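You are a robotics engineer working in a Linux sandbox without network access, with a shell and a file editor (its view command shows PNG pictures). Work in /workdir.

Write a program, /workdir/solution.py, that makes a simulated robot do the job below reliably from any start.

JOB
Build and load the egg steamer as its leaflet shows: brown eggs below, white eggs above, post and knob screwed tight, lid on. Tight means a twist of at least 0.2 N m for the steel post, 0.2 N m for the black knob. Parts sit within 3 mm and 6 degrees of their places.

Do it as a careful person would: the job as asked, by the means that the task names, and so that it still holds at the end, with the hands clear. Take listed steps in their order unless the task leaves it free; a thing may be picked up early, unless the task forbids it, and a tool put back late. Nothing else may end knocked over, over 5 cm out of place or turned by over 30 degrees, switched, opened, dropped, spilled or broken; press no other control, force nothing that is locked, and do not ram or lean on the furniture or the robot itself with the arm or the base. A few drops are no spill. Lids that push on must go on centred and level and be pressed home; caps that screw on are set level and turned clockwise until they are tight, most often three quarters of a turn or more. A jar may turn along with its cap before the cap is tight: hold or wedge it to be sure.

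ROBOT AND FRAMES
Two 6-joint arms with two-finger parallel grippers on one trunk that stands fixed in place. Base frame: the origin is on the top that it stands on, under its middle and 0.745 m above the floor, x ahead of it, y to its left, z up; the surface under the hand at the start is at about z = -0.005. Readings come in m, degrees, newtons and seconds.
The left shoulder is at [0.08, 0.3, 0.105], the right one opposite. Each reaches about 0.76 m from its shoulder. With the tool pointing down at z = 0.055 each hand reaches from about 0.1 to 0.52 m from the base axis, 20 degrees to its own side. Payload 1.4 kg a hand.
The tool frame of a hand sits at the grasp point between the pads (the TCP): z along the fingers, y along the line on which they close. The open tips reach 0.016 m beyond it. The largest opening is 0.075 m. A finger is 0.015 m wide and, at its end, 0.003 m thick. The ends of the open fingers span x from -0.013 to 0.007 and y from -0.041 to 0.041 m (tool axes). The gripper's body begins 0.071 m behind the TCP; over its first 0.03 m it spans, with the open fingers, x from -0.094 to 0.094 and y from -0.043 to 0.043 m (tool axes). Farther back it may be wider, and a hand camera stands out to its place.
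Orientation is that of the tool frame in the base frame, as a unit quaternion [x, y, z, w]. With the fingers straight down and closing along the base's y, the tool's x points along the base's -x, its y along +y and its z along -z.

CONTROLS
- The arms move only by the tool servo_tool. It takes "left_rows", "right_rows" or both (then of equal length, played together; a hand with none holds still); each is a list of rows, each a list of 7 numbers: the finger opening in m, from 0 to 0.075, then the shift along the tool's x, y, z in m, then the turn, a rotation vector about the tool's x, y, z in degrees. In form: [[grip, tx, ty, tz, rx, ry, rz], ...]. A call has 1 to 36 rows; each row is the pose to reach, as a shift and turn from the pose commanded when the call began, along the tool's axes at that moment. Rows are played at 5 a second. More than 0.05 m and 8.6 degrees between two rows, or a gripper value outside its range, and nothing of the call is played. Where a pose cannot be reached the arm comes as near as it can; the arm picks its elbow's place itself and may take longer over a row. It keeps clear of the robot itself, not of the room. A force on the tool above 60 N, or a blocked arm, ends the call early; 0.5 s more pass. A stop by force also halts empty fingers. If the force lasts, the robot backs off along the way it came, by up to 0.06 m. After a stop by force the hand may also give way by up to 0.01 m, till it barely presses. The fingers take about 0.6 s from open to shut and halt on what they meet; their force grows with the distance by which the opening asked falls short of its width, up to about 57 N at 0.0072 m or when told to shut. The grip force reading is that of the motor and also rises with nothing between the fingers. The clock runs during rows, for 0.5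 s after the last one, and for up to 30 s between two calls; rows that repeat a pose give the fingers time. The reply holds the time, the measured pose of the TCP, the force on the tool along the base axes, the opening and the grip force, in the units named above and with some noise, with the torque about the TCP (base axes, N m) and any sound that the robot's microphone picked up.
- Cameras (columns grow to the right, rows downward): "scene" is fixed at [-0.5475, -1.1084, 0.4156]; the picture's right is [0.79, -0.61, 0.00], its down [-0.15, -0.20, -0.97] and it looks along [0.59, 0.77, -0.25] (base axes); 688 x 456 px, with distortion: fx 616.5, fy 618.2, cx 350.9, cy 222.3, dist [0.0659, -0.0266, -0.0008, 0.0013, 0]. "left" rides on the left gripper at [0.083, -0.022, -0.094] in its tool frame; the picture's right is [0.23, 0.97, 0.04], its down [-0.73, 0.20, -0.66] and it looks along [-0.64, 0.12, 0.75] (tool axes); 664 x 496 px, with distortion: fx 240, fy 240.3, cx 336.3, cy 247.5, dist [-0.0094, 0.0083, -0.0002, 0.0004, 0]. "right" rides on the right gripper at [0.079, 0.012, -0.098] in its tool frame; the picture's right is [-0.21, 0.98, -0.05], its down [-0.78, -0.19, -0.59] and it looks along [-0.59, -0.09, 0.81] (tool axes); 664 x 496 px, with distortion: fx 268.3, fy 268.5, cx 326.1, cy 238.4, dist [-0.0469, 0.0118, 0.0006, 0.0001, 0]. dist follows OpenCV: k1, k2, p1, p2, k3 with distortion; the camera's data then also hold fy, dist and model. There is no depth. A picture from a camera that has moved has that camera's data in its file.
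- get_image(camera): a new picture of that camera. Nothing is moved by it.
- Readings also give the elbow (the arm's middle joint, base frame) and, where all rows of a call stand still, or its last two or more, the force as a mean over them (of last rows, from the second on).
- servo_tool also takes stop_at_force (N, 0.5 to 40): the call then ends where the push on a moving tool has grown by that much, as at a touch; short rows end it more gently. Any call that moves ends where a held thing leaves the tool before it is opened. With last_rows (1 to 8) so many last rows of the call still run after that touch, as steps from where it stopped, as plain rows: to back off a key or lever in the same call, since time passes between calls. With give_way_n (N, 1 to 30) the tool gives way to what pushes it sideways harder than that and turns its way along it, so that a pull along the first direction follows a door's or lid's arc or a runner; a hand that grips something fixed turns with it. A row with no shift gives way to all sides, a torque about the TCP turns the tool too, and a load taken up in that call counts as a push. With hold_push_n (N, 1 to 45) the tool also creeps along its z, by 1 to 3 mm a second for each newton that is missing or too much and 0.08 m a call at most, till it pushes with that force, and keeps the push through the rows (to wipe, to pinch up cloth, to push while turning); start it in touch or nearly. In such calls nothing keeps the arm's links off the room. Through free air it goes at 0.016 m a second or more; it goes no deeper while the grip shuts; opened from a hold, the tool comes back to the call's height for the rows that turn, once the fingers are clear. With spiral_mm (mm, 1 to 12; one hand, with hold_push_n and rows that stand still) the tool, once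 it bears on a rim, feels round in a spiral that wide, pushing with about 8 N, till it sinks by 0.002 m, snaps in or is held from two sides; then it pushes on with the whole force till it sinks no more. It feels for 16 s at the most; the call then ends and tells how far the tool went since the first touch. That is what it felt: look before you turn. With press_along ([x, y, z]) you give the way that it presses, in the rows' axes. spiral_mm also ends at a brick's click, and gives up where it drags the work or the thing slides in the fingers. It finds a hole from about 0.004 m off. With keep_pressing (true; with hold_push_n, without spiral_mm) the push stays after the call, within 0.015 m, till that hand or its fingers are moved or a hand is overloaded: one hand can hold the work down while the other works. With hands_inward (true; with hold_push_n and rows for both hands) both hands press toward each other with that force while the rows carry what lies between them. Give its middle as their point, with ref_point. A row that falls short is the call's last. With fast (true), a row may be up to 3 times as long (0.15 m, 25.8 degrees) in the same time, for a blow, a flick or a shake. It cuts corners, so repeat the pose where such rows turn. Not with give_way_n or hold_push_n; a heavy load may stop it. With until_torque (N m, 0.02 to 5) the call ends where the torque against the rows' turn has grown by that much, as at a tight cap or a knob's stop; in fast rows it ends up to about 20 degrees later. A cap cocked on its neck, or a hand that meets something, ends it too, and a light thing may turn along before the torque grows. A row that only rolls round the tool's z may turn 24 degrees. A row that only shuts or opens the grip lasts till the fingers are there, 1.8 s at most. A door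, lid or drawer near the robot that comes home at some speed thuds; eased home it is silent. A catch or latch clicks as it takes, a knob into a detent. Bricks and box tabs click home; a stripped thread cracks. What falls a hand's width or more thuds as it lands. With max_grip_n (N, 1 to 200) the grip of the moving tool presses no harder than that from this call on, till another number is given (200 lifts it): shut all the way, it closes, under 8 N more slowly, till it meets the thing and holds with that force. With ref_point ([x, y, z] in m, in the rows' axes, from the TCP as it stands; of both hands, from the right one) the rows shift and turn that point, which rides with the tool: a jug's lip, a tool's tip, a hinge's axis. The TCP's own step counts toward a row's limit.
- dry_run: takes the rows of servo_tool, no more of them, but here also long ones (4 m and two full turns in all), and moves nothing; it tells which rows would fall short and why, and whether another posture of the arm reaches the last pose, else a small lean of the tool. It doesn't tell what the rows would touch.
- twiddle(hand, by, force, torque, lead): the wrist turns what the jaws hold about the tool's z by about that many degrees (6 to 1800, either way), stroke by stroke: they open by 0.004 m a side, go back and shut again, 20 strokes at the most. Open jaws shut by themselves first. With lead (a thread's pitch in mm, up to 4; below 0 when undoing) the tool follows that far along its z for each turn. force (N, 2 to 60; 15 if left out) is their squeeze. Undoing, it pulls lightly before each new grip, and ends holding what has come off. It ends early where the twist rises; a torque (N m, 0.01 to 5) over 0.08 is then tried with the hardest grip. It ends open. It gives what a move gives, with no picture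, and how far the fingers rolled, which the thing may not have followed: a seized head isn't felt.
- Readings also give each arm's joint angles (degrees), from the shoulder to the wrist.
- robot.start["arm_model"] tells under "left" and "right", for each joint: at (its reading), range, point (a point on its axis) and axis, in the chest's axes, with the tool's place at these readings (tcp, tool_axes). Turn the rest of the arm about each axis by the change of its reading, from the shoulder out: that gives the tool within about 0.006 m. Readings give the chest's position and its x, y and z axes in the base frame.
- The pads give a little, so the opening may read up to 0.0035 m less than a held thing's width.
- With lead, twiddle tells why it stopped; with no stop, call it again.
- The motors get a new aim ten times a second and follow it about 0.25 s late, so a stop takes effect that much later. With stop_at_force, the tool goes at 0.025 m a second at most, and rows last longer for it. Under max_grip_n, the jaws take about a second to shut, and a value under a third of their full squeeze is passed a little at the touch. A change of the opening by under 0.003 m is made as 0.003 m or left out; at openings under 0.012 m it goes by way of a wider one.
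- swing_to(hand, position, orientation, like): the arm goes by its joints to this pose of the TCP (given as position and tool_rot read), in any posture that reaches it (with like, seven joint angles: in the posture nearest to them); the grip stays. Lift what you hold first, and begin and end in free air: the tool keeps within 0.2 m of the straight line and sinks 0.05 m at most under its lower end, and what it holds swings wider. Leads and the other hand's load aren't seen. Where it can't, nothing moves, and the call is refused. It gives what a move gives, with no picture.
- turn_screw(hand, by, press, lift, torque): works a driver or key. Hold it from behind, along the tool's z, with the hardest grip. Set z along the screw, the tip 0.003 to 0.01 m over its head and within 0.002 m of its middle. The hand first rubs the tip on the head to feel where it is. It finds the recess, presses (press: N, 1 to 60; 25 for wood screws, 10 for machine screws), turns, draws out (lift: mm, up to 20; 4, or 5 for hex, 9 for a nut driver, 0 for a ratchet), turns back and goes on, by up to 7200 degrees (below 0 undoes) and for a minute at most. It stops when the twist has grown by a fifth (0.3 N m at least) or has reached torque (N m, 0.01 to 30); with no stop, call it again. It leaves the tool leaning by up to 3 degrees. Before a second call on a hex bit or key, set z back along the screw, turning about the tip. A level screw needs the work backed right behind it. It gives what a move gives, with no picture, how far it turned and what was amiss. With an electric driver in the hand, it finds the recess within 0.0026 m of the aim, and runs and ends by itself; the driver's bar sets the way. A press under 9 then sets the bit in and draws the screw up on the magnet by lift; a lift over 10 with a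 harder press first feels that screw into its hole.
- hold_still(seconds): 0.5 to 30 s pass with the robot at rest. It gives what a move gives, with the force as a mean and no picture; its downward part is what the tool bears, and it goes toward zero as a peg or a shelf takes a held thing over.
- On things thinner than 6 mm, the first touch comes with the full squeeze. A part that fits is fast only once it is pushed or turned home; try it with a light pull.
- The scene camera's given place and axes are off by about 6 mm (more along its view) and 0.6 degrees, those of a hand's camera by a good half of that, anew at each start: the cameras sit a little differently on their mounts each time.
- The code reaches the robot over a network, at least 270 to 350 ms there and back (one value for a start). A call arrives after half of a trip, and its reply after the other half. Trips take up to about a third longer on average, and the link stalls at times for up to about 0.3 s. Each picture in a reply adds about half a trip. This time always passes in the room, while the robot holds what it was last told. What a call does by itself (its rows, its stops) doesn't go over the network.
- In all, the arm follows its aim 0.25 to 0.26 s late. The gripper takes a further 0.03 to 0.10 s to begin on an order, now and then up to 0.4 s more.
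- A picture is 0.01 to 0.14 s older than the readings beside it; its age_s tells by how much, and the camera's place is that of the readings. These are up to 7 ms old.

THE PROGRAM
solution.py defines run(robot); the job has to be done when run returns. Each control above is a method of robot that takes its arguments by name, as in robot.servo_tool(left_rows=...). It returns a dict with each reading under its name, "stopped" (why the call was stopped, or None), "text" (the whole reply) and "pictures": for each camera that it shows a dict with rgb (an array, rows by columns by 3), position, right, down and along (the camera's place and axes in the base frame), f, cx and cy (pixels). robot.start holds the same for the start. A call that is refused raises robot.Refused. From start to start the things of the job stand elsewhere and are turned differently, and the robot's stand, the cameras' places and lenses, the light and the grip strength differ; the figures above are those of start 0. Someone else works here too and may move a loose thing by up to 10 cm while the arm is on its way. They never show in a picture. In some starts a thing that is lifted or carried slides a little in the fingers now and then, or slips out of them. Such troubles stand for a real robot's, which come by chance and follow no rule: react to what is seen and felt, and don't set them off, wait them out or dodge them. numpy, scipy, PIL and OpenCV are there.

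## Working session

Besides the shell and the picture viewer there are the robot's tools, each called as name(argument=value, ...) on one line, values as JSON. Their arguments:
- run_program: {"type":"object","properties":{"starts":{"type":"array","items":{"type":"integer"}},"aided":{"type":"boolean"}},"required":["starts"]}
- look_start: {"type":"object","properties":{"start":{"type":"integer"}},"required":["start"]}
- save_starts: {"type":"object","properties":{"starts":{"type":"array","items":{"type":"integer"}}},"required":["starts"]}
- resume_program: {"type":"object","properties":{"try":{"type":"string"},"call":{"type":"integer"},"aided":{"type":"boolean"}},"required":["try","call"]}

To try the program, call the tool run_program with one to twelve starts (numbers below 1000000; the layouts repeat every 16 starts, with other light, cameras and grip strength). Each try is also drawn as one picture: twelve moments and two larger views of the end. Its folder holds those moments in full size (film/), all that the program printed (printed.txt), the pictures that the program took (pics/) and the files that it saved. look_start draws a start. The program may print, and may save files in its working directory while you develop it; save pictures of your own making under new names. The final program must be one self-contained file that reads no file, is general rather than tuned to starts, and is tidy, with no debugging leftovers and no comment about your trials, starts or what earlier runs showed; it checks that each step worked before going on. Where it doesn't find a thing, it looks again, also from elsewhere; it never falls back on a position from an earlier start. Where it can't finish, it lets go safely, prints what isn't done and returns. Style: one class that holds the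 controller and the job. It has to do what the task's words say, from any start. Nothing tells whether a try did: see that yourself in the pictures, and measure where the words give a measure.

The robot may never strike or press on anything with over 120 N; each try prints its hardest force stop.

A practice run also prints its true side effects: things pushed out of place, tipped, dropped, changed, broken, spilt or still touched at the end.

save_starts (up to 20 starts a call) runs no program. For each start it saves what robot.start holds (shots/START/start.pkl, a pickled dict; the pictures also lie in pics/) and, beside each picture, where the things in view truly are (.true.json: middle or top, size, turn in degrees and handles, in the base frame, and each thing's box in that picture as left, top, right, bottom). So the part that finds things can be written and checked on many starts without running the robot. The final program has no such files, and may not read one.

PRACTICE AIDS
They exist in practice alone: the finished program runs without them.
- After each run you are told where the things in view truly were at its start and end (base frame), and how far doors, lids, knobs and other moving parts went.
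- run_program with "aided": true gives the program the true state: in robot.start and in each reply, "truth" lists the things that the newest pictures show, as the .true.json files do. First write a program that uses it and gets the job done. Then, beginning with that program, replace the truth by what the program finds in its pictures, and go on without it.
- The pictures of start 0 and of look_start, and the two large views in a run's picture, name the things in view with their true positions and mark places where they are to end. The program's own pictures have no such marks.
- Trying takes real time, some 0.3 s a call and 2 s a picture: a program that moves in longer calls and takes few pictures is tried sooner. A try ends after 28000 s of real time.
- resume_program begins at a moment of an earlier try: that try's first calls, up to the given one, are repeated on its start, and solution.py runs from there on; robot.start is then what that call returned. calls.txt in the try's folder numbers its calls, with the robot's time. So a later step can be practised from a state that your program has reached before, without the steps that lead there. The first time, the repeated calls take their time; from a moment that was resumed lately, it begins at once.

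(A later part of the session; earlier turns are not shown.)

run_program(starts=[1,2,4,5,6,7,10,11,12,13,31,3], aided=true)

```text
start 1: the program ran to its end; ended at 29 s after 25 calls; force stops 0; side effects: none; picture: runs/009_start1/film.png
truly, at the start (base frame, m): steamer base middle [0.244, -0.176, 0.028], turned 5.0 degrees; egg rack middle [0.298, -0.374, 0.004], turned -89.0 degrees; glass collar middle [0.492, -0.154, 0.038], turned 82.0 degrees; egg rack middle [0.454, 0.02, 0.004], turned -90.0 degrees; glass lid middle [0.473, -0.389, 0.039], turned 89.0 degrees; brown egg middle [0.104, 0.091, 0.026], turned -149.0 degrees; brown egg middle [0.131, -0.06, 0.026], turned 70.0 degrees; brown egg middle [0.158, 0.013, 0.026], turned 176.0 degrees; white egg middle [0.488, 0.156, 0.026], turned 115.0 degrees; white egg middle [0.373, 0.252, 0.026], turned 48.0 degrees; white egg middle [0.181, 0.118, 0.026], turned -113.0 degrees; steel post middle [0.242, -0.528, 0.006], turned 135.0 degrees; black knob middle [0.39, -0.527, 0.01], turned 54.0 degrees; egg holder middle [0.292, 0.077, 0.005], turned -88.0 degrees; egg steamer leaflet middle [0.685, -0.158, 0.126], turned -88.0 degrees; purple topping pot middle [0.341, -0.643, 0.021], turned 118.0 degrees
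truly, at the end (base frame, m): steamer base middle [0.244, -0.176, 0.028], turned 5.0 degrees; egg rack middle [0.298, -0.374, 0.004], turned -89.0 degrees; glass collar middle [0.492, -0.154, 0.038], turned 82.0 degrees; egg rack middle [0.454, 0.02, 0.004], turned -90.0 degrees; glass lid middle [0.473, -0.389, 0.039], turned 89.0 degrees; brown egg middle [0.104, 0.091, 0.026], turned -149.0 degrees; brown egg middle [0.131, -0.06, 0.026], turned 70.0 degrees; brown egg middle [0.158, 0.013, 0.026], turned 176.0 degrees; white egg middle [0.488, 0.156, 0.026], turned 115.0 degrees; white egg middle [0.373, 0.252, 0.026], turned 48.0 degrees; white egg middle [0.181, 0.118, 0.026], turned -113.0 degrees; steel post middle [0.242, -0.528, 0.006], turned 135.0 degrees; black knob middle [0.39, -0.527, 0.01], turned 54.0 degrees; egg holder middle [0.292, 0.077, 0.005], turned -88.0 degrees
real 47 14:10:30

start 2: the program ran to its end; ended at 29 s after 25 calls; force stops 0; side effects: none; picture: runs/009_start2/film.png
truly, at the start (base frame, m): steamer base middle [0.278, 0.126, 0.028], turned -117.0 degrees; egg rack middle [0.158, -0.081, 0.007], turned 179.0 degrees; glass collar middle [0.483, -0.19, 0.038], turned 110.0 degrees; egg rack middle [0.448, 0.32, 0.007], turned 169.0 degrees; glass lid middle [0.469, 0.134, 0.039], turned -175.0 degrees; brown egg middle [0.197, 0.308, 0.027], turned 178.0 degrees; brown egg middle [0.426, 0.469, 0.027], turned 158.0 degrees; brown egg middle [0.138, 0.193, 0.027], turned 17.0 degrees; white egg middle [0.248, 0.533, 0.027], turned -159.0 degrees; white egg middle [0.318, 0.382, 0.033], turned -96.0 degrees; steel post middle [0.247, -0.237, 0.009], turned 99.0 degrees; black knob middle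 [0.097, 0.001, 0.012], turned -34.0 degrees; purple topping pot middle [0.345, -0.342, 0.025], turned 107.0 degrees; egg holder middle [0.285, 0.38, 0.008], turned -86.0 degrees; red topping pot middle [0.308, -0.434, 0.025], turned 81.0 degrees; bamboo turntable middle [0.466, -0.477, 0.017], turned -96.0 degrees
truly, at the end (base frame, m): steamer base middle [0.278, 0.126, 0.028], turned -117.0 degrees; egg rack middle [0.158, -0.081, 0.007], turned 179.0 degrees; glass collar middle [0.483, -0.19, 0.038], turned 110.0 degrees; egg rack middle [0.448, 0.32, 0.007], turned 169.0 degrees; glass lid middle [0.469, 0.134, 0.039], turned -175.0 degrees; brown egg middle [0.197, 0.308, 0.027], turned 178.0 degrees; brown egg middle [0.426, 0.469, 0.027], turned 158.0 degrees; brown egg middle [0.138, 0.193, 0.027], turned 17.0 degrees; white egg middle [0.248, 0.533, 0.027], turned -159.0 degrees; white egg middle [0.318, 0.382, 0.033], turned -96.0 degrees; white egg middle [0.109, 0.432, 0.027], turned 13.0 degrees; steel post middle [0.247, -0.237, 0.009], turned 99.0 degrees; black knob middle [0.097, 0.001, 0.012], turned -34.0 degrees; egg holder middle [0.285, 0.38, 0.008], turned -86.0 degrees; yellow topping pot middle [0.198, -0.343, 0.025], turned 67.0 degrees; purple topping pot middle [0.345, -0.342, 0.025], turned 107.0 degrees
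real 46 14:10:00

start 4: the program ran to its end; ended at 29 s after 25 calls; force stops 0; side effects: none; picture: runs/009_start4/film.png
truly, at the start (base frame, m): steamer base middle [0.318, -0.086, 0.031], turned -75.0 degrees; egg rack middle [0.348, -0.307, 0.008], turned -171.0 degrees; glass collar middle [0.49, -0.08, 0.041], turned 115.0 degrees; egg rack middle [0.439, 0.177, 0.008], turned -157.0 degrees; glass lid middle [0.536, -0.315, 0.042], turned -167.0 degrees; brown egg middle [0.083, 0.114, 0.029], turned -104.0 degrees; brown egg middle [0.124, -0.034, 0.029], turned 128.0 degrees; brown egg middle [0.182, 0.347, 0.029], turned 149.0 degrees; white egg middle [0.283, 0.241, 0.036], turned 123.0 degrees; white egg middle [0.438, 0.324, 0.029], turned -154.0 degrees; white egg middle [0.172, 0.05, 0.029], turned 179.0 degrees; steel post middle [0.173, -0.205, 0.01], turned -69.0 degrees; black knob middle [0.197, -0.376, 0.013], turned 35.0 degrees; egg holder middle [0.259, 0.164, 0.009], turned -81.0 degrees; yellow topping pot middle [0.385, -0.518, 0.025], turned 102.0 degrees; purple topping pot middle [0.443, -0.601, 0.025], turned 67.0 degrees
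truly, at the end (base frame, m): steamer base middle [0.318, -0.086, 0.031], turned -75.0 degrees; egg rack middle [0.348, -0.307, 0.008], turned -171.0 degrees; glass collar middle [0.49, -0.08, 0.041], turned 115.0 degrees; egg rack middle [0.439, 0.177, 0.008], turned -157.0 degrees; glass lid middle [0.536, -0.315, 0.042], turned -167.0 degrees; brown egg middle [0.083, 0.114, 0.029], turned -104.0 degrees; brown egg middle [0.124, -0.034, 0.029], turned 128.0 degrees; brown egg middle [0.182, 0.347, 0.029], turned 149.0 degrees; white egg middle [0.283, 0.241, 0.036], turned 123.0 degrees; white egg middle [0.438, 0.324, 0.029], turned -154.0 degrees; white egg middle [0.172, 0.05, 0.029], turned 179.0 degrees; steel post middle [0.173, -0.205, 0.01], turned -69.0 degrees; black knob middle [0.197, -0.376, 0.013], turned 35.0 degrees; egg holder middle [0.259, 0.164, 0.009], turned -81.0 degrees
real 42 14:10:55

start 5: the program ran to its end; ended at 29 s after 25 calls; force stops 0; side effects: none; picture: runs/009_start5/film.png
truly, at the start (base frame, m): steamer base middle [0.279, -0.112, 0.027], turned -88.0 degrees; egg rack middle [0.231, -0.353, 0.005], turned 8.0 degrees; glass collar middle [0.506, -0.292, 0.036], turned 70.0 degrees; egg rack middle [0.458, 0.06, 0.005], turned 49.0 degrees; glass lid middle [0.481, -0.131, 0.038], turned 84.0 degrees; brown egg middle [0.427, 0.206, 0.025], turned -101.0 degrees; brown egg middle [0.024, 0.139, 0.025], turned 172.0 degrees; brown egg middle [0.186, -0.166, 0.025], turned 67.0 degrees; white egg middle [0.32, 0.289, 0.025], turned 139.0 degrees; white egg middle [0.139, 0.021, 0.025], turned -168.0 degrees; white egg middle [0.109, -0.065, 0.025], turned 100.0 degrees; steel post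 middle [0.376, -0.297, 0.007], turned -27.0 degrees; black knob middle [0.546, -0.438, 0.01], turned 3.0 degrees; egg holder middle [0.271, 0.122, 0.006], turned -88.0 degrees; yellow topping pot middle [0.294, -0.557, 0.022], turned 103.0 degrees; purple topping pot middle [0.42, -0.595, 0.022], turned 101.0 degrees
truly, at the end (base frame, m): steamer base middle [0.279, -0.112, 0.027], turned -88.0 degrees; egg rack middle [0.231, -0.353, 0.005], turned 8.0 degrees; glass collar middle [0.506, -0.292, 0.036], turned 70.0 degrees; egg rack middle [0.458, 0.06, 0.005], turned 49.0 degrees; glass lid middle [0.481, -0.131, 0.038], turned 84.0 degrees; brown egg middle [0.427, 0.206, 0.025], turned -101.0 degrees; brown egg middle [0.024, 0.139, 0.025], turned 172.0 degrees; brown egg middle [0.186, -0.166, 0.025], turned 67.0 degrees; white egg middle [0.32, 0.289, 0.025], turned 139.0 degrees; white egg middle [0.139, 0.021, 0.025], turned -168.0 degrees; white egg middle [0.109, -0.065, 0.025], turned 100.0 degrees; steel post middle [0.376, -0.297, 0.007], turned -27.0 degrees; black knob middle [0.546, -0.438, 0.01], turned 3.0 degrees; egg holder middle [0.271, 0.122, 0.006], turned -88.0 degrees; yellow topping pot middle [0.294, -0.557, 0.022], turned 103.0 degrees
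real 46 14:10:02

start 6: the program ran to its end; ended at 30 s after 25 calls; force stops 0; side effects: none; picture: runs/009_start6/film.png
truly, at the start (base frame, m): steamer base middle [0.285, -0.093, 0.025], turned -85.0 degrees; egg rack middle [0.266, -0.394, 0.003], turned -91.0 degrees; glass collar middle [0.47, -0.22, 0.035], turned 105.0 degrees; egg rack middle [0.413, 0.141, 0.003], turned 176.0 degrees; glass lid middle [0.447, -0.053, 0.036], turned 99.0 degrees; brown egg middle [0.415, 0.249, 0.023], turned -81.0 degrees; brown egg middle [0.34, 0.329, 0.023], turned -17.0 degrees; brown egg middle [0.077, 0.09, 0.023], turned -95.0 degrees; white egg middle [0.165, 0.309, 0.023], turned -166.0 degrees; white egg middle [0.336, 0.23, 0.023], turned -68.0 degrees; white egg middle [0.102, -0.117, 0.023], turned -68.0 degrees; steel post middle [0.624, -0.291, 0.005], turned 143.0 degrees; black knob middle [0.408, -0.375, 0.008], turned 44.0 degrees; egg holder middle [0.233, 0.159, 0.004], turned -79.0 degrees; purple topping pot middle [0.396, -0.56, 0.02], turned 79.0 degrees; yellow topping pot middle [0.297, -0.561, 0.02], turned 147.0 degrees
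truly, at the end (base frame, m): steamer base middle [0.285, -0.093, 0.025], turned -85.0 degrees; egg rack middle [0.266, -0.394, 0.003], turned -91.0 degrees; glass collar middle [0.47, -0.22, 0.035], turned 105.0 degrees; egg rack middle [0.413, 0.141, 0.003], turned 176.0 degrees; glass lid middle [0.447, -0.053, 0.036], turned 99.0 degrees; brown egg middle [0.415, 0.249, 0.023], turned -81.0 degrees; brown egg middle [0.34, 0.329, 0.023], turned -17.0 degrees; brown egg middle [0.077, 0.09, 0.023], turned -95.0 degrees; white egg middle [0.165, 0.309, 0.023], turned -166.0 degrees; white egg middle [0.336, 0.23, 0.023], turned -68.0 degrees; white egg middle [0.102, -0.117, 0.023], turned -68.0 degrees; steel post middle [0.624, -0.291, 0.005], turned 143.0 degrees; black knob middle [0.408, -0.375, 0.008], turned 44.0 degrees; egg holder middle [0.233, 0.159, 0.004], turned -79.0 degrees; yellow topping pot middle [0.297, -0.561, 0.02], turned 147.0 degrees
real 46 14:10:00

start 7: the program ran to its end; ended at 31 s after 25 calls; force stops 0; side effects: none; picture: runs/009_start7/film.png
truly, at the start (base frame, m): steamer base middle [0.302, 0.025, 0.026], turned -68.0 degrees; egg rack middle [0.227, -0.244, 0.005], turned -88.0 degrees; glass collar middle [0.478, -0.044, 0.035], turned -73.0 degrees; egg rack middle [0.391, 0.25, 0.005], turned -78.0 degrees; glass lid middle [0.472, -0.238, 0.036], turned 95.0 degrees; brown egg middle [0.169, -0.008, 0.024], turned -80.0 degrees; brown egg middle [0.307, 0.38, 0.024], turned -73.0 degrees; brown egg middle [0.1, 0.001, 0.024], turned -144.0 degrees; white egg middle [0.142, 0.388, 0.024], turned -133.0 degrees; white egg middle [0.488, 0.307, 0.024], turned 115.0 degrees; white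 egg middle [0.478, 0.07, 0.024], turned 73.0 degrees; steel post middle [0.207, -0.113, 0.007], turned -38.0 degrees; black knob middle [0.377, -0.403, 0.01], turned -154.0 degrees; yellow topping pot middle [0.365, -0.461, 0.023], turned 114.0 degrees; egg holder middle [0.233, 0.236, 0.006], turned 106.0 degrees; purple topping pot middle [0.492, -0.458, 0.023], turned 151.0 degrees
truly, at the end (base frame, m): steamer base middle [0.302, 0.025, 0.026], turned -68.0 degrees; egg rack middle [0.227, -0.244, 0.005], turned -88.0 degrees; glass collar middle [0.478, -0.044, 0.035], turned -73.0 degrees; egg rack middle [0.391, 0.25, 0.005], turned -78.0 degrees; glass lid middle [0.472, -0.238, 0.036], turned 95.0 degrees; brown egg middle [0.169, -0.008, 0.024], turned -80.0 degrees; brown egg middle [0.307, 0.38, 0.024], turned -73.0 degrees; brown egg middle [0.1, 0.001, 0.024], turned -144.0 degrees; white egg middle [0.142, 0.388, 0.024], turned -133.0 degrees; white egg middle [0.488, 0.307, 0.024], turned 115.0 degrees; white egg middle [0.478, 0.07, 0.024], turned 73.0 degrees; steel post middle [0.207, -0.113, 0.007], turned -38.0 degrees; black knob middle [0.377, -0.403, 0.01], turned -154.0 degrees; egg holder middle [0.233, 0.236, 0.006], turned 106.0 degrees; yellow topping pot middle [0.365, -0.461, 0.023], turned 114.0 degrees
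real 48 14:10:32

start 10: the program ran to its end; ended at 32 s after 25 calls; force stops 0; side effects: none; picture: runs/009_start10/film.png
truly, at the start (base frame, m): 
truly, at the end (base frame, m): 
real 42 14:10:55

start 11: the program ran to its end; ended at 30 s after 25 calls; force stops 0; side effects: none; picture: runs/009_start11/film.png
truly, at the start (base frame, m): steamer base middle [0.318, 0.22, 0.025], turned -85.0 degrees; egg rack middle [0.288, -0.009, 0.001], turned -99.0 degrees; glass collar middle [0.451, -0.007, 0.035], turned 101.0 degrees; egg rack middle [0.546, 0.528, 0.001], turned -131.0 degrees; glass lid middle [0.483, 0.184, 0.036], turned -122.0 degrees; brown egg middle [0.15, 0.244, 0.023], turned 24.0 degrees; brown egg middle [0.157, 0.62, 0.023], turned 35.0 degrees; brown egg middle [0.379, 0.646, 0.023], turned 103.0 degrees; white egg middle [0.105, 0.468, 0.023], turned 48.0 degrees; white egg middle [0.198, 0.339, 0.023], turned 95.0 degrees; white egg middle [0.5, 0.388, 0.023], turned 118.0 degrees; steel post middle [0.103, 0.02, 0.003], turned -95.0 degrees; black knob middle [0.277, -0.148, 0.007], turned 145.0 degrees; purple topping pot middle [0.326, -0.226, 0.018], turned 44.0 degrees; bamboo turntable middle [0.483, -0.333, 0.008], turned -125.0 degrees; red topping pot middle [0.259, -0.279, 0.018], turned 65.0 degrees
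truly, at the end (base frame, m): steamer base middle [0.318, 0.22, 0.025], turned -85.0 degrees; egg rack middle [0.288, -0.009, 0.001], turned -99.0 degrees; glass collar middle [0.451, -0.007, 0.035], turned 101.0 degrees; egg rack middle [0.546, 0.528, 0.001], turned -131.0 degrees; glass lid middle [0.483, 0.184, 0.036], turned -122.0 degrees; brown egg middle [0.15, 0.244, 0.023], turned 24.0 degrees; brown egg middle [0.157, 0.62, 0.023], turned 35.0 degrees; brown egg middle [0.379, 0.646, 0.023], turned 103.0 degrees; white egg middle [0.105, 0.468, 0.023], turned 48.0 degrees; white egg middle [0.198, 0.339, 0.023], turned 95.0 degrees; white egg middle [0.5, 0.388, 0.023], turned 118.0 degrees; steel post middle [0.103, 0.02, 0.003], turned -95.0 degrees; black knob middle [0.277, -0.148, 0.007], turned 145.0 degrees; yellow topping pot middle [0.2, -0.212, 0.018], turned 82.0 degrees; egg holder middle [0.32, 0.491, 0.002], turned -93.0 degrees; red topping pot middle [0.259, -0.279, 0.018], turned 65.0 degrees
real 47 14:10:30

start 12: the program ran to its end; ended at 29 s after 25 calls; force stops 0; side effects: none; picture: runs/009_start12/film.png
truly, at the start (base frame, m): steamer base middle [0.196, -0.355, 0.026], turned -108.0 degrees; egg rack middle [0.09, -0.556, 0.005], turned -178.0 degrees; glass collar middle [0.347, -0.504, 0.035], turned -180.0 degrees; egg rack middle [0.437, -0.03, 0.005], turned -16.0 degrees; glass lid middle [0.381, -0.225, 0.036], turned 8.0 degrees; brown egg middle [0.407, 0.121, 0.024], turned -22.0 degrees; brown egg middle [0.024, -0.12, 0.024], turned -112.0 degrees; brown egg middle [0.147, -0.099, 0.024], turned -179.0 degrees; white egg middle [0.099, 0.02, 0.024], turned 22.0 degrees; white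 egg middle [0.194, 0.226, 0.024], turned 116.0 degrees; white egg middle [0.202, -0.217, 0.024], turned -21.0 degrees; steel post middle [0.232, -0.521, 0.007], turned -107.0 degrees; black knob middle [0.196, -0.606, 0.01], turned -40.0 degrees; egg steamer leaflet middle [0.609, -0.298, 0.134], turned -96.0 degrees; egg holder middle [0.266, 0.029, 0.005], turned -95.0 degrees
truly, at the end (base frame, m): steamer base middle [0.196, -0.355, 0.026], turned -108.0 degrees; egg rack middle [0.09, -0.556, 0.005], turned -178.0 degrees; glass collar middle [0.347, -0.504, 0.035], turned -180.0 degrees; egg rack middle [0.437, -0.03, 0.005], turned -16.0 degrees; glass lid middle [0.381, -0.225, 0.036], turned 8.0 degrees; brown egg middle [0.407, 0.121, 0.024], turned -22.0 degrees; brown egg middle [0.024, -0.12, 0.024], turned -112.0 degrees; brown egg middle [0.147, -0.099, 0.024], turned -179.0 degrees; white egg middle [0.099, 0.02, 0.024], turned 22.0 degrees; white egg middle [0.194, 0.226, 0.024], turned 116.0 degrees; white egg middle [0.202, -0.217, 0.024], turned -21.0 degrees; steel post middle [0.232, -0.521, 0.007], turned -107.0 degrees; black knob middle [0.196, -0.606, 0.01], turned -40.0 degrees; egg holder middle [0.266, 0.029, 0.005], turned -95.0 degrees
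real 49 14:10:33

start 13: the program ran to its end; ended at 31 s after 25 calls; force stops 0; side effects: none; picture: runs/009_start13/film.png
truly, at the start (base frame, m): steamer base middle [0.256, -0.231, 0.021], turned -103.0 degrees; egg rack middle [0.173, -0.417, 0.0], turned 74.0 degrees; glass collar middle [0.416, -0.274, 0.03], turned 91.0 degrees; egg rack middle [0.449, 0.054, 0.0], turned 130.0 degrees; glass lid middle [0.392, -0.461, 0.031], turned 128.0 degrees; brown egg middle [0.069, -0.122, 0.019], turned 179.0 degrees; brown egg middle [0.098, 0.159, 0.019], turned 131.0 degrees; brown egg middle [0.134, -0.156, 0.019], turned -70.0 degrees; white egg middle [0.223, 0.164, 0.019], turned -157.0 degrees; white egg middle [0.087, 0.043, 0.019], turned -33.0 degrees; white egg middle [0.436, -0.129, 0.019], turned -86.0 degrees; steel post middle [0.397, -0.575, 0.001], turned 22.0 degrees; black knob middle [0.13, -0.588, 0.004], turned -60.0 degrees; egg steamer leaflet middle [0.62, -0.294, 0.13], turned -96.0 degrees; egg holder middle [0.263, 0.014, 0.0], turned -88.0 degrees
truly, at the end (base frame, m): steamer base middle [0.256, -0.231, 0.021], turned -103.0 degrees; egg rack middle [0.173, -0.417, 0.0], turned 74.0 degrees; glass collar middle [0.416, -0.274, 0.03], turned 91.0 degrees; egg rack middle [0.449, 0.054, 0.0], turned 130.0 degrees; glass lid middle [0.392, -0.461, 0.031], turned 128.0 degrees; brown egg middle [0.069, -0.122, 0.019], turned 179.0 degrees; brown egg middle [0.098, 0.159, 0.019], turned 131.0 degrees; brown egg middle [0.134, -0.156, 0.019], turned -70.0 degrees; white egg middle [0.223, 0.164, 0.019], turned -157.0 degrees; white egg middle [0.087, 0.043, 0.019], turned -33.0 degrees; white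 egg middle [0.436, -0.129, 0.019], turned -86.0 degrees; steel post middle [0.397, -0.575, 0.001], turned 22.0 degrees; black knob middle [0.13, -0.588, 0.004], turned -60.0 degrees; egg holder middle [0.263, 0.014, 0.0], turned -88.0 degrees
real 42 14:10:55

start 31: the program ran to its end; ended at 31 s after 25 calls; force stops 0; side effects: none; picture: runs/009_start31/film.png
truly, at the start (base frame, m): steamer base middle [0.302, 0.018, 0.022], turned -100.0 degrees; egg rack middle [0.21, -0.15, 0.0], turned -5.0 degrees; glass collar middle [0.434, -0.16, 0.032], turned -174.0 degrees; egg rack middle [0.517, 0.375, 0.0], turned 160.0 degrees; glass lid middle [0.464, 0.033, 0.033], turned 87.0 degrees; brown egg middle [0.145, 0.119, 0.02], turned -137.0 degrees; brown egg middle [0.121, 0.221, 0.02], turned 169.0 degrees; brown egg middle [0.026, 0.174, 0.02], turned 146.0 degrees; white egg middle [0.431, 0.191, 0.02], turned 167.0 degrees; white egg middle [0.166, 0.025, 0.02], turned 148.0 degrees; white egg middle [0.151, 0.343, 0.02], turned 96.0 degrees; steel post middle [0.312, -0.325, 0.002], turned 135.0 degrees; black knob middle [0.191, -0.244, 0.005], turned 131.0 degrees; egg holder middle [0.289, 0.293, 0.0], turned -96.0 degrees; purple topping pot middle [0.324, -0.494, 0.017], turned 75.0 degrees; yellow topping pot middle [0.192, -0.396, 0.017], turned 124.0 degrees
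truly, at the end (base frame, m): steamer base middle [0.302, 0.018, 0.022], turned -100.0 degrees; egg rack middle [0.21, -0.15, 0.0], turned -5.0 degrees; glass collar middle [0.434, -0.16, 0.032], turned -174.0 degrees; egg rack middle [0.517, 0.375, 0.0], turned 160.0 degrees; glass lid middle [0.464, 0.033, 0.033], turned 87.0 degrees; brown egg middle [0.145, 0.119, 0.02], turned -137.0 degrees; brown egg middle [0.121, 0.221, 0.02], turned 169.0 degrees; brown egg middle [0.026, 0.174, 0.02], turned 146.0 degrees; white egg middle [0.431, 0.191, 0.02], turned 167.0 degrees; white egg middle [0.166, 0.025, 0.02], turned 148.0 degrees; white egg middle [0.151, 0.343, 0.02], turned 96.0 degrees; steel post middle [0.312, -0.325, 0.002], turned 135.0 degrees; egg holder middle [0.289, 0.293, 0.0], turned -96.0 degrees; yellow topping pot middle [0.192, -0.396, 0.017], turned 124.0 degrees; red topping pot middle [0.216, -0.517, 0.017], turned 86.0 degrees; purple topping pot middle [0.324, -0.494, 0.017], turned 75.0 degrees
real 42 14:11:00

start 3: the program ran to its end; ended at 29 s after 25 calls; force stops 0; side effects: none; picture: runs/009_start3/film.png
truly, at the start (base frame, m): steamer base middle [0.212, -0.042, 0.022], turned -42.0 degrees; egg rack middle [0.25, -0.307, 0.001], turned -88.0 degrees; glass collar middle [0.459, -0.336, 0.032], turned 69.0 degrees; egg rack middle [0.484, 0.066, 0.001], turned 16.0 degrees; glass lid middle [0.45, -0.113, 0.033], turned -178.0 degrees; brown egg middle [0.325, 0.311, 0.021], turned 76.0 degrees; brown egg middle [0.485, 0.223, 0.021], turned -109.0 degrees; brown egg middle [0.345, 0.081, 0.027], turned 18.0 degrees; white egg middle [0.139, -0.258, 0.018], turned -177.0 degrees; white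 egg middle [0.196, 0.147, 0.021], turned 179.0 degrees; white egg middle [0.278, 0.086, 0.027], turned 158.0 degrees; steel post middle [0.262, -0.465, 0.003], turned -53.0 degrees; black knob middle [0.203, -0.163, 0.006], turned 110.0 degrees; egg holder middle [0.316, 0.151, 0.002], turned -94.0 degrees; purple topping pot middle [0.294, -0.563, 0.019], turned 125.0 degrees; yellow topping pot middle [0.208, -0.511, 0.019], turned 35.0 degrees
truly, at the end (base frame, m): steamer base middle [0.212, -0.042, 0.022], turned -42.0 degrees; egg rack middle [0.25, -0.307, 0.001], turned -88.0 degrees; glass collar middle [0.459, -0.336, 0.032], turned 69.0 degrees; egg rack middle [0.484, 0.066, 0.001], turned 16.0 degrees; glass lid middle [0.45, -0.113, 0.033], turned -178.0 degrees; brown egg middle [0.325, 0.311, 0.021], turned 76.0 degrees; brown egg middle [0.485, 0.223, 0.021], turned -109.0 degrees; brown egg middle [0.345, 0.081, 0.027], turned 18.0 degrees; white egg middle [0.139, -0.258, 0.018], turned -177.0 degrees; white egg middle [0.196, 0.147, 0.021], turned 179.0 degrees; white egg middle [0.278, 0.086, 0.027], turned 158.0 degrees; steel post middle [0.262, -0.465, 0.003], turned -53.0 degrees; black knob middle [0.203, -0.163, 0.006], turned 110.0 degrees; egg holder middle [0.316, 0.151, 0.002], turned -94.0 degrees; yellow topping pot middle [0.208, -0.511, 0.019], turned 35.0 degrees
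real 46 14:10:01
```

```bash
cd /workdir && ls -la . dev runs | head -100
```

```text
.:
total 40
drwxr-xr-x  7 agent agent 4096 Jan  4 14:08 .
drwxr-xr-x 22 root  root  4096 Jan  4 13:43 ..
drwxr-xr-x  2 agent agent 4096 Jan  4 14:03 dev
drwxr-xr-x  2 agent agent 4096 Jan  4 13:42 pics
drwxr-xr-x 23 agent agent 4096 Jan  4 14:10 runs
drwxr-xr-x 37 agent agent 4096 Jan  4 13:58 shots
-rw-r--r--  1 agent agent 6638 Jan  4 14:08 solution.py
drwxr-xr-x  3 agent agent 4096 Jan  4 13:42 start0

dev:
total 10800
drwxr-xr-x 2 agent agent    4096 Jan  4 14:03 .
drwxr-xr-x 7 agent agent    4096 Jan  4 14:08 ..
-rw-r--r-- 1 agent agent    3788 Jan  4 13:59 ba0.py
-rw-r--r-- 1 agent agent    9129 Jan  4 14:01 ba005.pkl
-rw-r--r-- 1 agent agent    9129 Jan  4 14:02 ba005b.pkl
-rw-r--r-- 1 agent agent    1292 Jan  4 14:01 ba1.py
-rw-r--r-- 1 agent agent    2140 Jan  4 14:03 ba2.py
-rw-r--r-- 1 agent agent    1518 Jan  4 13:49 kin.py
-rw-r--r-- 1 agent agent    4988 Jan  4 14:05 lib0.py
-rw-r--r-- 1 agent agent 3713848 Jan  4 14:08 m.png
-rw-r--r-- 1 agent agent     725 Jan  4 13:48 mont.py
-rw-r--r-- 1 agent agent 4115592 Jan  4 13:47 scenes0.png
-rw-r--r-- 1 agent agent 3148384 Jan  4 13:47 scenes1.png
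-rw-r--r-- 1 agent agent    3315 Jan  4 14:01 shapes0.py
-rw-r--r-- 1 agent agent     396 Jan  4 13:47 truth.py
-rw-r--r-- 1 agent agent    4420 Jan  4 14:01 vis0.py

runs:
total 92
drwxr-xr-x 23 agent agent 4096 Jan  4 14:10 .
drwxr-xr-x  7 agent agent 4096 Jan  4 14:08 ..
drwxr-xr-x  3 agent agent 4096 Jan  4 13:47 002_start10
drwxr-xr-x  4 agent agent 4096 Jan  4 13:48 003_start0
drwxr-xr-x  4 agent agent 4096 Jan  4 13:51 004_start15
drwxr-xr-x  4 agent agent 4096 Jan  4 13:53 005_start15
drwxr-xr-x  4 agent agent 4096 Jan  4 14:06 007_start0
drwxr-xr-x  4 agent agent 4096 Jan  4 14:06 007_start14
drwxr-xr-x  4 agent agent 4096 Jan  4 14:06 007_start19
drwxr-xr-x  4 agent agent 4096 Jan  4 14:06 007_start8
drwxr-xr-x  4 agent agent 4096 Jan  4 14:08 008_start9
drwxr-xr-x  4 agent agent 4096 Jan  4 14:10 009_start1
drwxr-xr-x  4 agent agent 4096 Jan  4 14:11 009_start10
drwxr-xr-x  4 agent agent 4096 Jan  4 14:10 009_start11
drwxr-xr-x  4 agent agent 4096 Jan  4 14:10 009_start12
drwxr-xr-x  4 agent agent 4096 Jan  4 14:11 009_start13
drwxr-xr-x  4 agent agent 4096 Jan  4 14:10 009_start2
drwxr-xr-x  4 agent agent 4096 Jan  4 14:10 009_start3
drwxr-xr-x  4 agent agent 4096 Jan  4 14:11 009_start31
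drwxr-xr-x  4 agent agent 4096 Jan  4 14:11 009_start4
drwxr-xr-x  4 agent agent 4096 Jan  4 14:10 009_start5
drwxr-xr-x  4 agent agent 4096 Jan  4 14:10 009_start6
drwxr-xr-x  4 agent agent 4096 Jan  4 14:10 009_start7
```

```bash
cd /workdir && cat dev/kin.py dev/lib0.py && sed -n '/^def run/,$p' solution.py
```

```text
import numpy as np
from scipy.spatial.transform import Rotation as Rot
def Rx(a): c,s=np.cos(a),np.sin(a); return np.array([[1,0,0],[0,c,-s],[0,s,c]])
def Ry(a): c,s=np.cos(a),np.sin(a); return np.array([[c,0,s],[0,1,0],[-s,0,c]])
def Rz(a): c,s=np.cos(a),np.sin(a); return np.array([[c,-s,0],[s,c,0],[0,0,1]])
SIDE={'left':1,'right':-1}
PAR=np.array([0.06,0.3,0.105,0.02,0.264,0.2522,13.77,0.074,0.044,0.1663,0.0])
def canon(h,q):
    s=SIDE[h]; return np.radians([-s*q[0],q[1],q[3],q[4],-s*(q[5]-90),-s*q[6]])
def fk(h,a,P=PAR):
    s=SIDE[h]; R1=Rz(a[0]); p=np.array([P[0],s*P[1],P[2]])+R1@[P[3],0,0]
    p=p+R1@Ry(a[1])@[0,0,P[4]]
    p=p+R1@Ry(a[1]+a[2]-np.radians(P[6]))@[0,0,P[5]]
    R=R1@Ry(a[1]+a[2]+a[3]); p=p+R@[0,0,P[7]]
    R=R@Rx(a[4])@Rz(a[5]); return p+R@[P[8],P[10],P[9]],R
LO=np.radians([-148,-88,2,-88,-88,-118]);HI=np.radians([148,118,175,88,88,118])
def ik(h,p,R,P=PAR):
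    s=SIDE[h]; W=np.asarray(p)-R@[P[8],P[10],P[9]]-[P[0],s*P[1],P[2]]
    a1=np.arctan2(W[1],W[0]); M=Rz(-a1)@R
    a5=-np.arcsin(M[1,2]); phi=np.arctan2(M[0,2],M[2,2])%(2*np.pi); a6=np.arctan2(M[1,0],M[1,1])
    r=np.hypot(W[0],W[1])-P[3]-P[7]*np.sin(phi); z=W[2]-P[7]*np.cos(phi)
    c=(r*r+z*z-P[4]**2-P[5]**2)/(2*P[4]*P[5])
    if abs(c)>1: return None
    e=np.arccos(c); a2=np.arctan2(r,z)-np.arctan2(P[5]*np.sin(e),P[4]+P[5]*np.cos(e)); a3=e+np.radians(P[6])
    return np.array([a1,a2,a3,phi-a2-a3,a5,a6])
def margin(a):
    return -99 if a is None else np.degrees(min((a-LO).min(),(HI-a).min(),a[2]-np.radians(20)))
import numpy as np, cv2, pickle, time, os
from scipy.spatial.transform import Rotation as Rot, Slerp

def unit(v):
    v=np.asarray(v,float); return v/np.linalg.norm(v)
def rot(axis,deg):
    return Rot.from_rotvec(unit(axis)*np.radians(deg)).as_matrix()
DOWN=np.diag([-1.,1.,-1.])
def down(yaw,pitch=0):
    "pitch>0: fingers point outward (away from the camera side)"
    return rot([0,0,1],yaw)@rot([0,1,0],-pitch)@DOWN

class Ctl:
    def __init__(s,robot):
        s.r=robot; s.last=robot.start; s.log=[]
        s.cmd={h:s.read(h) for h in('left','right')}
        s.grip={h:s.last[h+'_gripper_width'] for h in s.cmd}
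        s.n=0
    def read(s,h):
        return np.array(s.last[h+'_position']),Rot.from_quat(s.last[h+'_tool_rot']).as_matrix()
    def call(s,name,**k):
        t=time.time()
        r=getattr(s.r,name)(**k); s.n+=1
        if 'left_position' in r: s.last=r
        s.log.append((name,k,r,{h:s.cmd[h] for h in s.cmd}))
        s.dt=time.time()-t
        return r
    def rep(s,h,tag=''):
        p,R=s.read(h); pc,Rc=s.cmd[h]
        print(s.n,tag,h,'t',s.last['time_s'],'p',p.round(4),'err',((p-pc)*1000).round(1),np.degrees(Rot.from_matrix(R@Rc.T).as_rotvec()).round(1),'F',s.last[h+'_contact_force'],'T',s.last[h+'_ft_torque'],'w',s.last[h+'_gripper_width'],'q',s.last[h+'_joint angles'],s.last['stopped'],'real %.1f'%s.dt)
    def move(s,h,p,R=None,grip=None,step=0.03,astep=7,hold=0,**k):
        p0,R0=s.cmd[h]; p=np.array(p,float); R=R0 if R is None else R
        if grip is not None: s.grip[h]=grip
        d=R0.T@(p-p0); rv=np.degrees(Rot.from_matrix(R0.T@R).as_rotvec())
        n=max(1,int(np.ceil(max(np.linalg.norm(d)/step,np.linalg.norm(rv)/astep))))
        rows=[[s.grip[h],*(d*min(i,n)/n),*(rv*min(i,n)/n)] for i in range(1,n+1+hold)]
        rows=[[float(x) for x in r] for r in rows]
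        s.cmd[h]=(p,R)
        return s.call('servo_tool',**{h+'_rows':rows},**k)
    def swing(s,h,p,R):
        r=s.call('swing_to',hand=h,position=[float(x) for x in p],orientation=[float(x) for x in Rot.from_matrix(R).as_quat()])
        s.cmd[h]=(np.array(p,float),R); return r
    def pic(s,c):
        return s.call('get_image',camera=c)
    def save(s):
        pickle.dump((s.r.start,s.log),open('log.pkl','wb'))
    def qread(s,h):
        return canon(h,s.last[h+'_joint angles'])
    def jrep(s,h,tag=''):
        p,R=s.read(h); pc,Rc=s.cmd[h]; a=ik(h,pc,Rc)
        print(s.n,tag,'t',s.last['time_s'],'p',(p*1000).round(1),'err',((p-pc)*1000).round(1),'dq',np.degrees(s.qread(h)-a).round(1),'F',s.last[h+'_contact_force'],s.last['stopped'] or '',[k for k in s.last if 'reach' in k] or '')
    def go(s,h,p,R,grip=None,hold=1):
        p0,R0=s.cmd[h]; a0=ik(h,p0,R0); a1=ik(h,p,R)
        assert margin(a1)>0,(p,a1)
        if grip is not None: s.grip[h]=grip
        n=1
        while True:
            P=[fk(h,a0+(a1-a0)*i/n) for i in range(n+1)]
            if all(np.linalg.norm(a[0]-b[0])<0.035 and Rot.from_matrix(a[1].T@b[1]).magnitude()<np.radians(7.5) for a,b in zip(P,P[1:])): break
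            n+=1
        P=P[1:]+[P[-1]]*hold
        while P:
            Q,P=P[:20],P[20:]; p0,R0=s.cmd[h]
            rows=[[float(x) for x in [s.grip[h],*(R0.T@(a-p0)),*np.degrees(Rot.from_matrix(R0.T@b).as_rotvec())]] for a,b in Q]
            s.cmd[h]=Q[-1]; r=s.call('servo_tool',**{h+'_rows':rows})
        return r
    def both(s,goal,grip=None):
        A={h:(ik(h,*s.cmd[h]),ik(h,*goal[h])) for h in goal}
        for h in goal:
            assert margin(A[h][1])>1,(h,goal[h],A[h][1])
            if grip is not None: s.grip[h]=grip
        n=1
        while True:
            P={h:[fk(h,a+(b-a)*i/n) for i in range(n+1)] for h,(a,b) in A.items()}
            if all(np.linalg.norm(a[0]-b[0])<0.045 and Rot.from_matrix(a[1].T@b[1]).magnitude()<np.radians(8) for p in P.values() for a,b in zip(p,p[1:])): break
            n+=1
        for i in range(1,n+1,20):
            k={}
            for h in goal:
                p0,R0=s.cmd[h];Q=P[h][i:i+20]
                k[h+'_rows']=[[float(x) for x in [s.grip[h],*(R0.T@(a-p0)),*np.degrees(Rot.from_matrix(R0.T@b).as_rotvec())]] for a,b in Q];s.cmd[h]=Q[-1]
            r=s.call('servo_tool',**k)
            bad=[(k,v) for k,v in r.items() if 'reach' in k]
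            if bad or r['stopped']:
                print('short',s.n,bad,r['stopped'])
                for h in goal: s.swing(h,*s.cmd[h])
def polar(h,az,r,z,yaw,pitch):
    sg=-SIDE[h];a=np.radians(az*sg)
    return np.array([.06+r*np.cos(a),SIDE[h]*.3+r*np.sin(a),z]),down((az+yaw)*sg,pitch)
SURVEY=[(-25,.22,.17,-85,10),(-20,.25,.2,-30,20),(0,.26,.22,0,22),(0,.22,.125,0,-8),(42,.24,.22,0,20),(48,.22,.16,20,0),(55,.2,.16,90,0)]
def survey(c):
    for h in SIDE:
        p,R=c.read(h); c.swing(h,p+[0,0,.01],R)
    for i in range(7):
        c.both({'right':polar('right',*SURVEY[i]),'left':polar('left',*SURVEY[6-i])},grip=0.0 if i in(1,2,4,5) else 0.075)
        c.pic('left');c.pic('right')
        if i in(0,6): c.pic('scene')
def run(robot):
    t=time.time()
    c=Ctl(robot); survey(c); c.save()
    print('real',round(time.time()-t), time.strftime('%X'))
```

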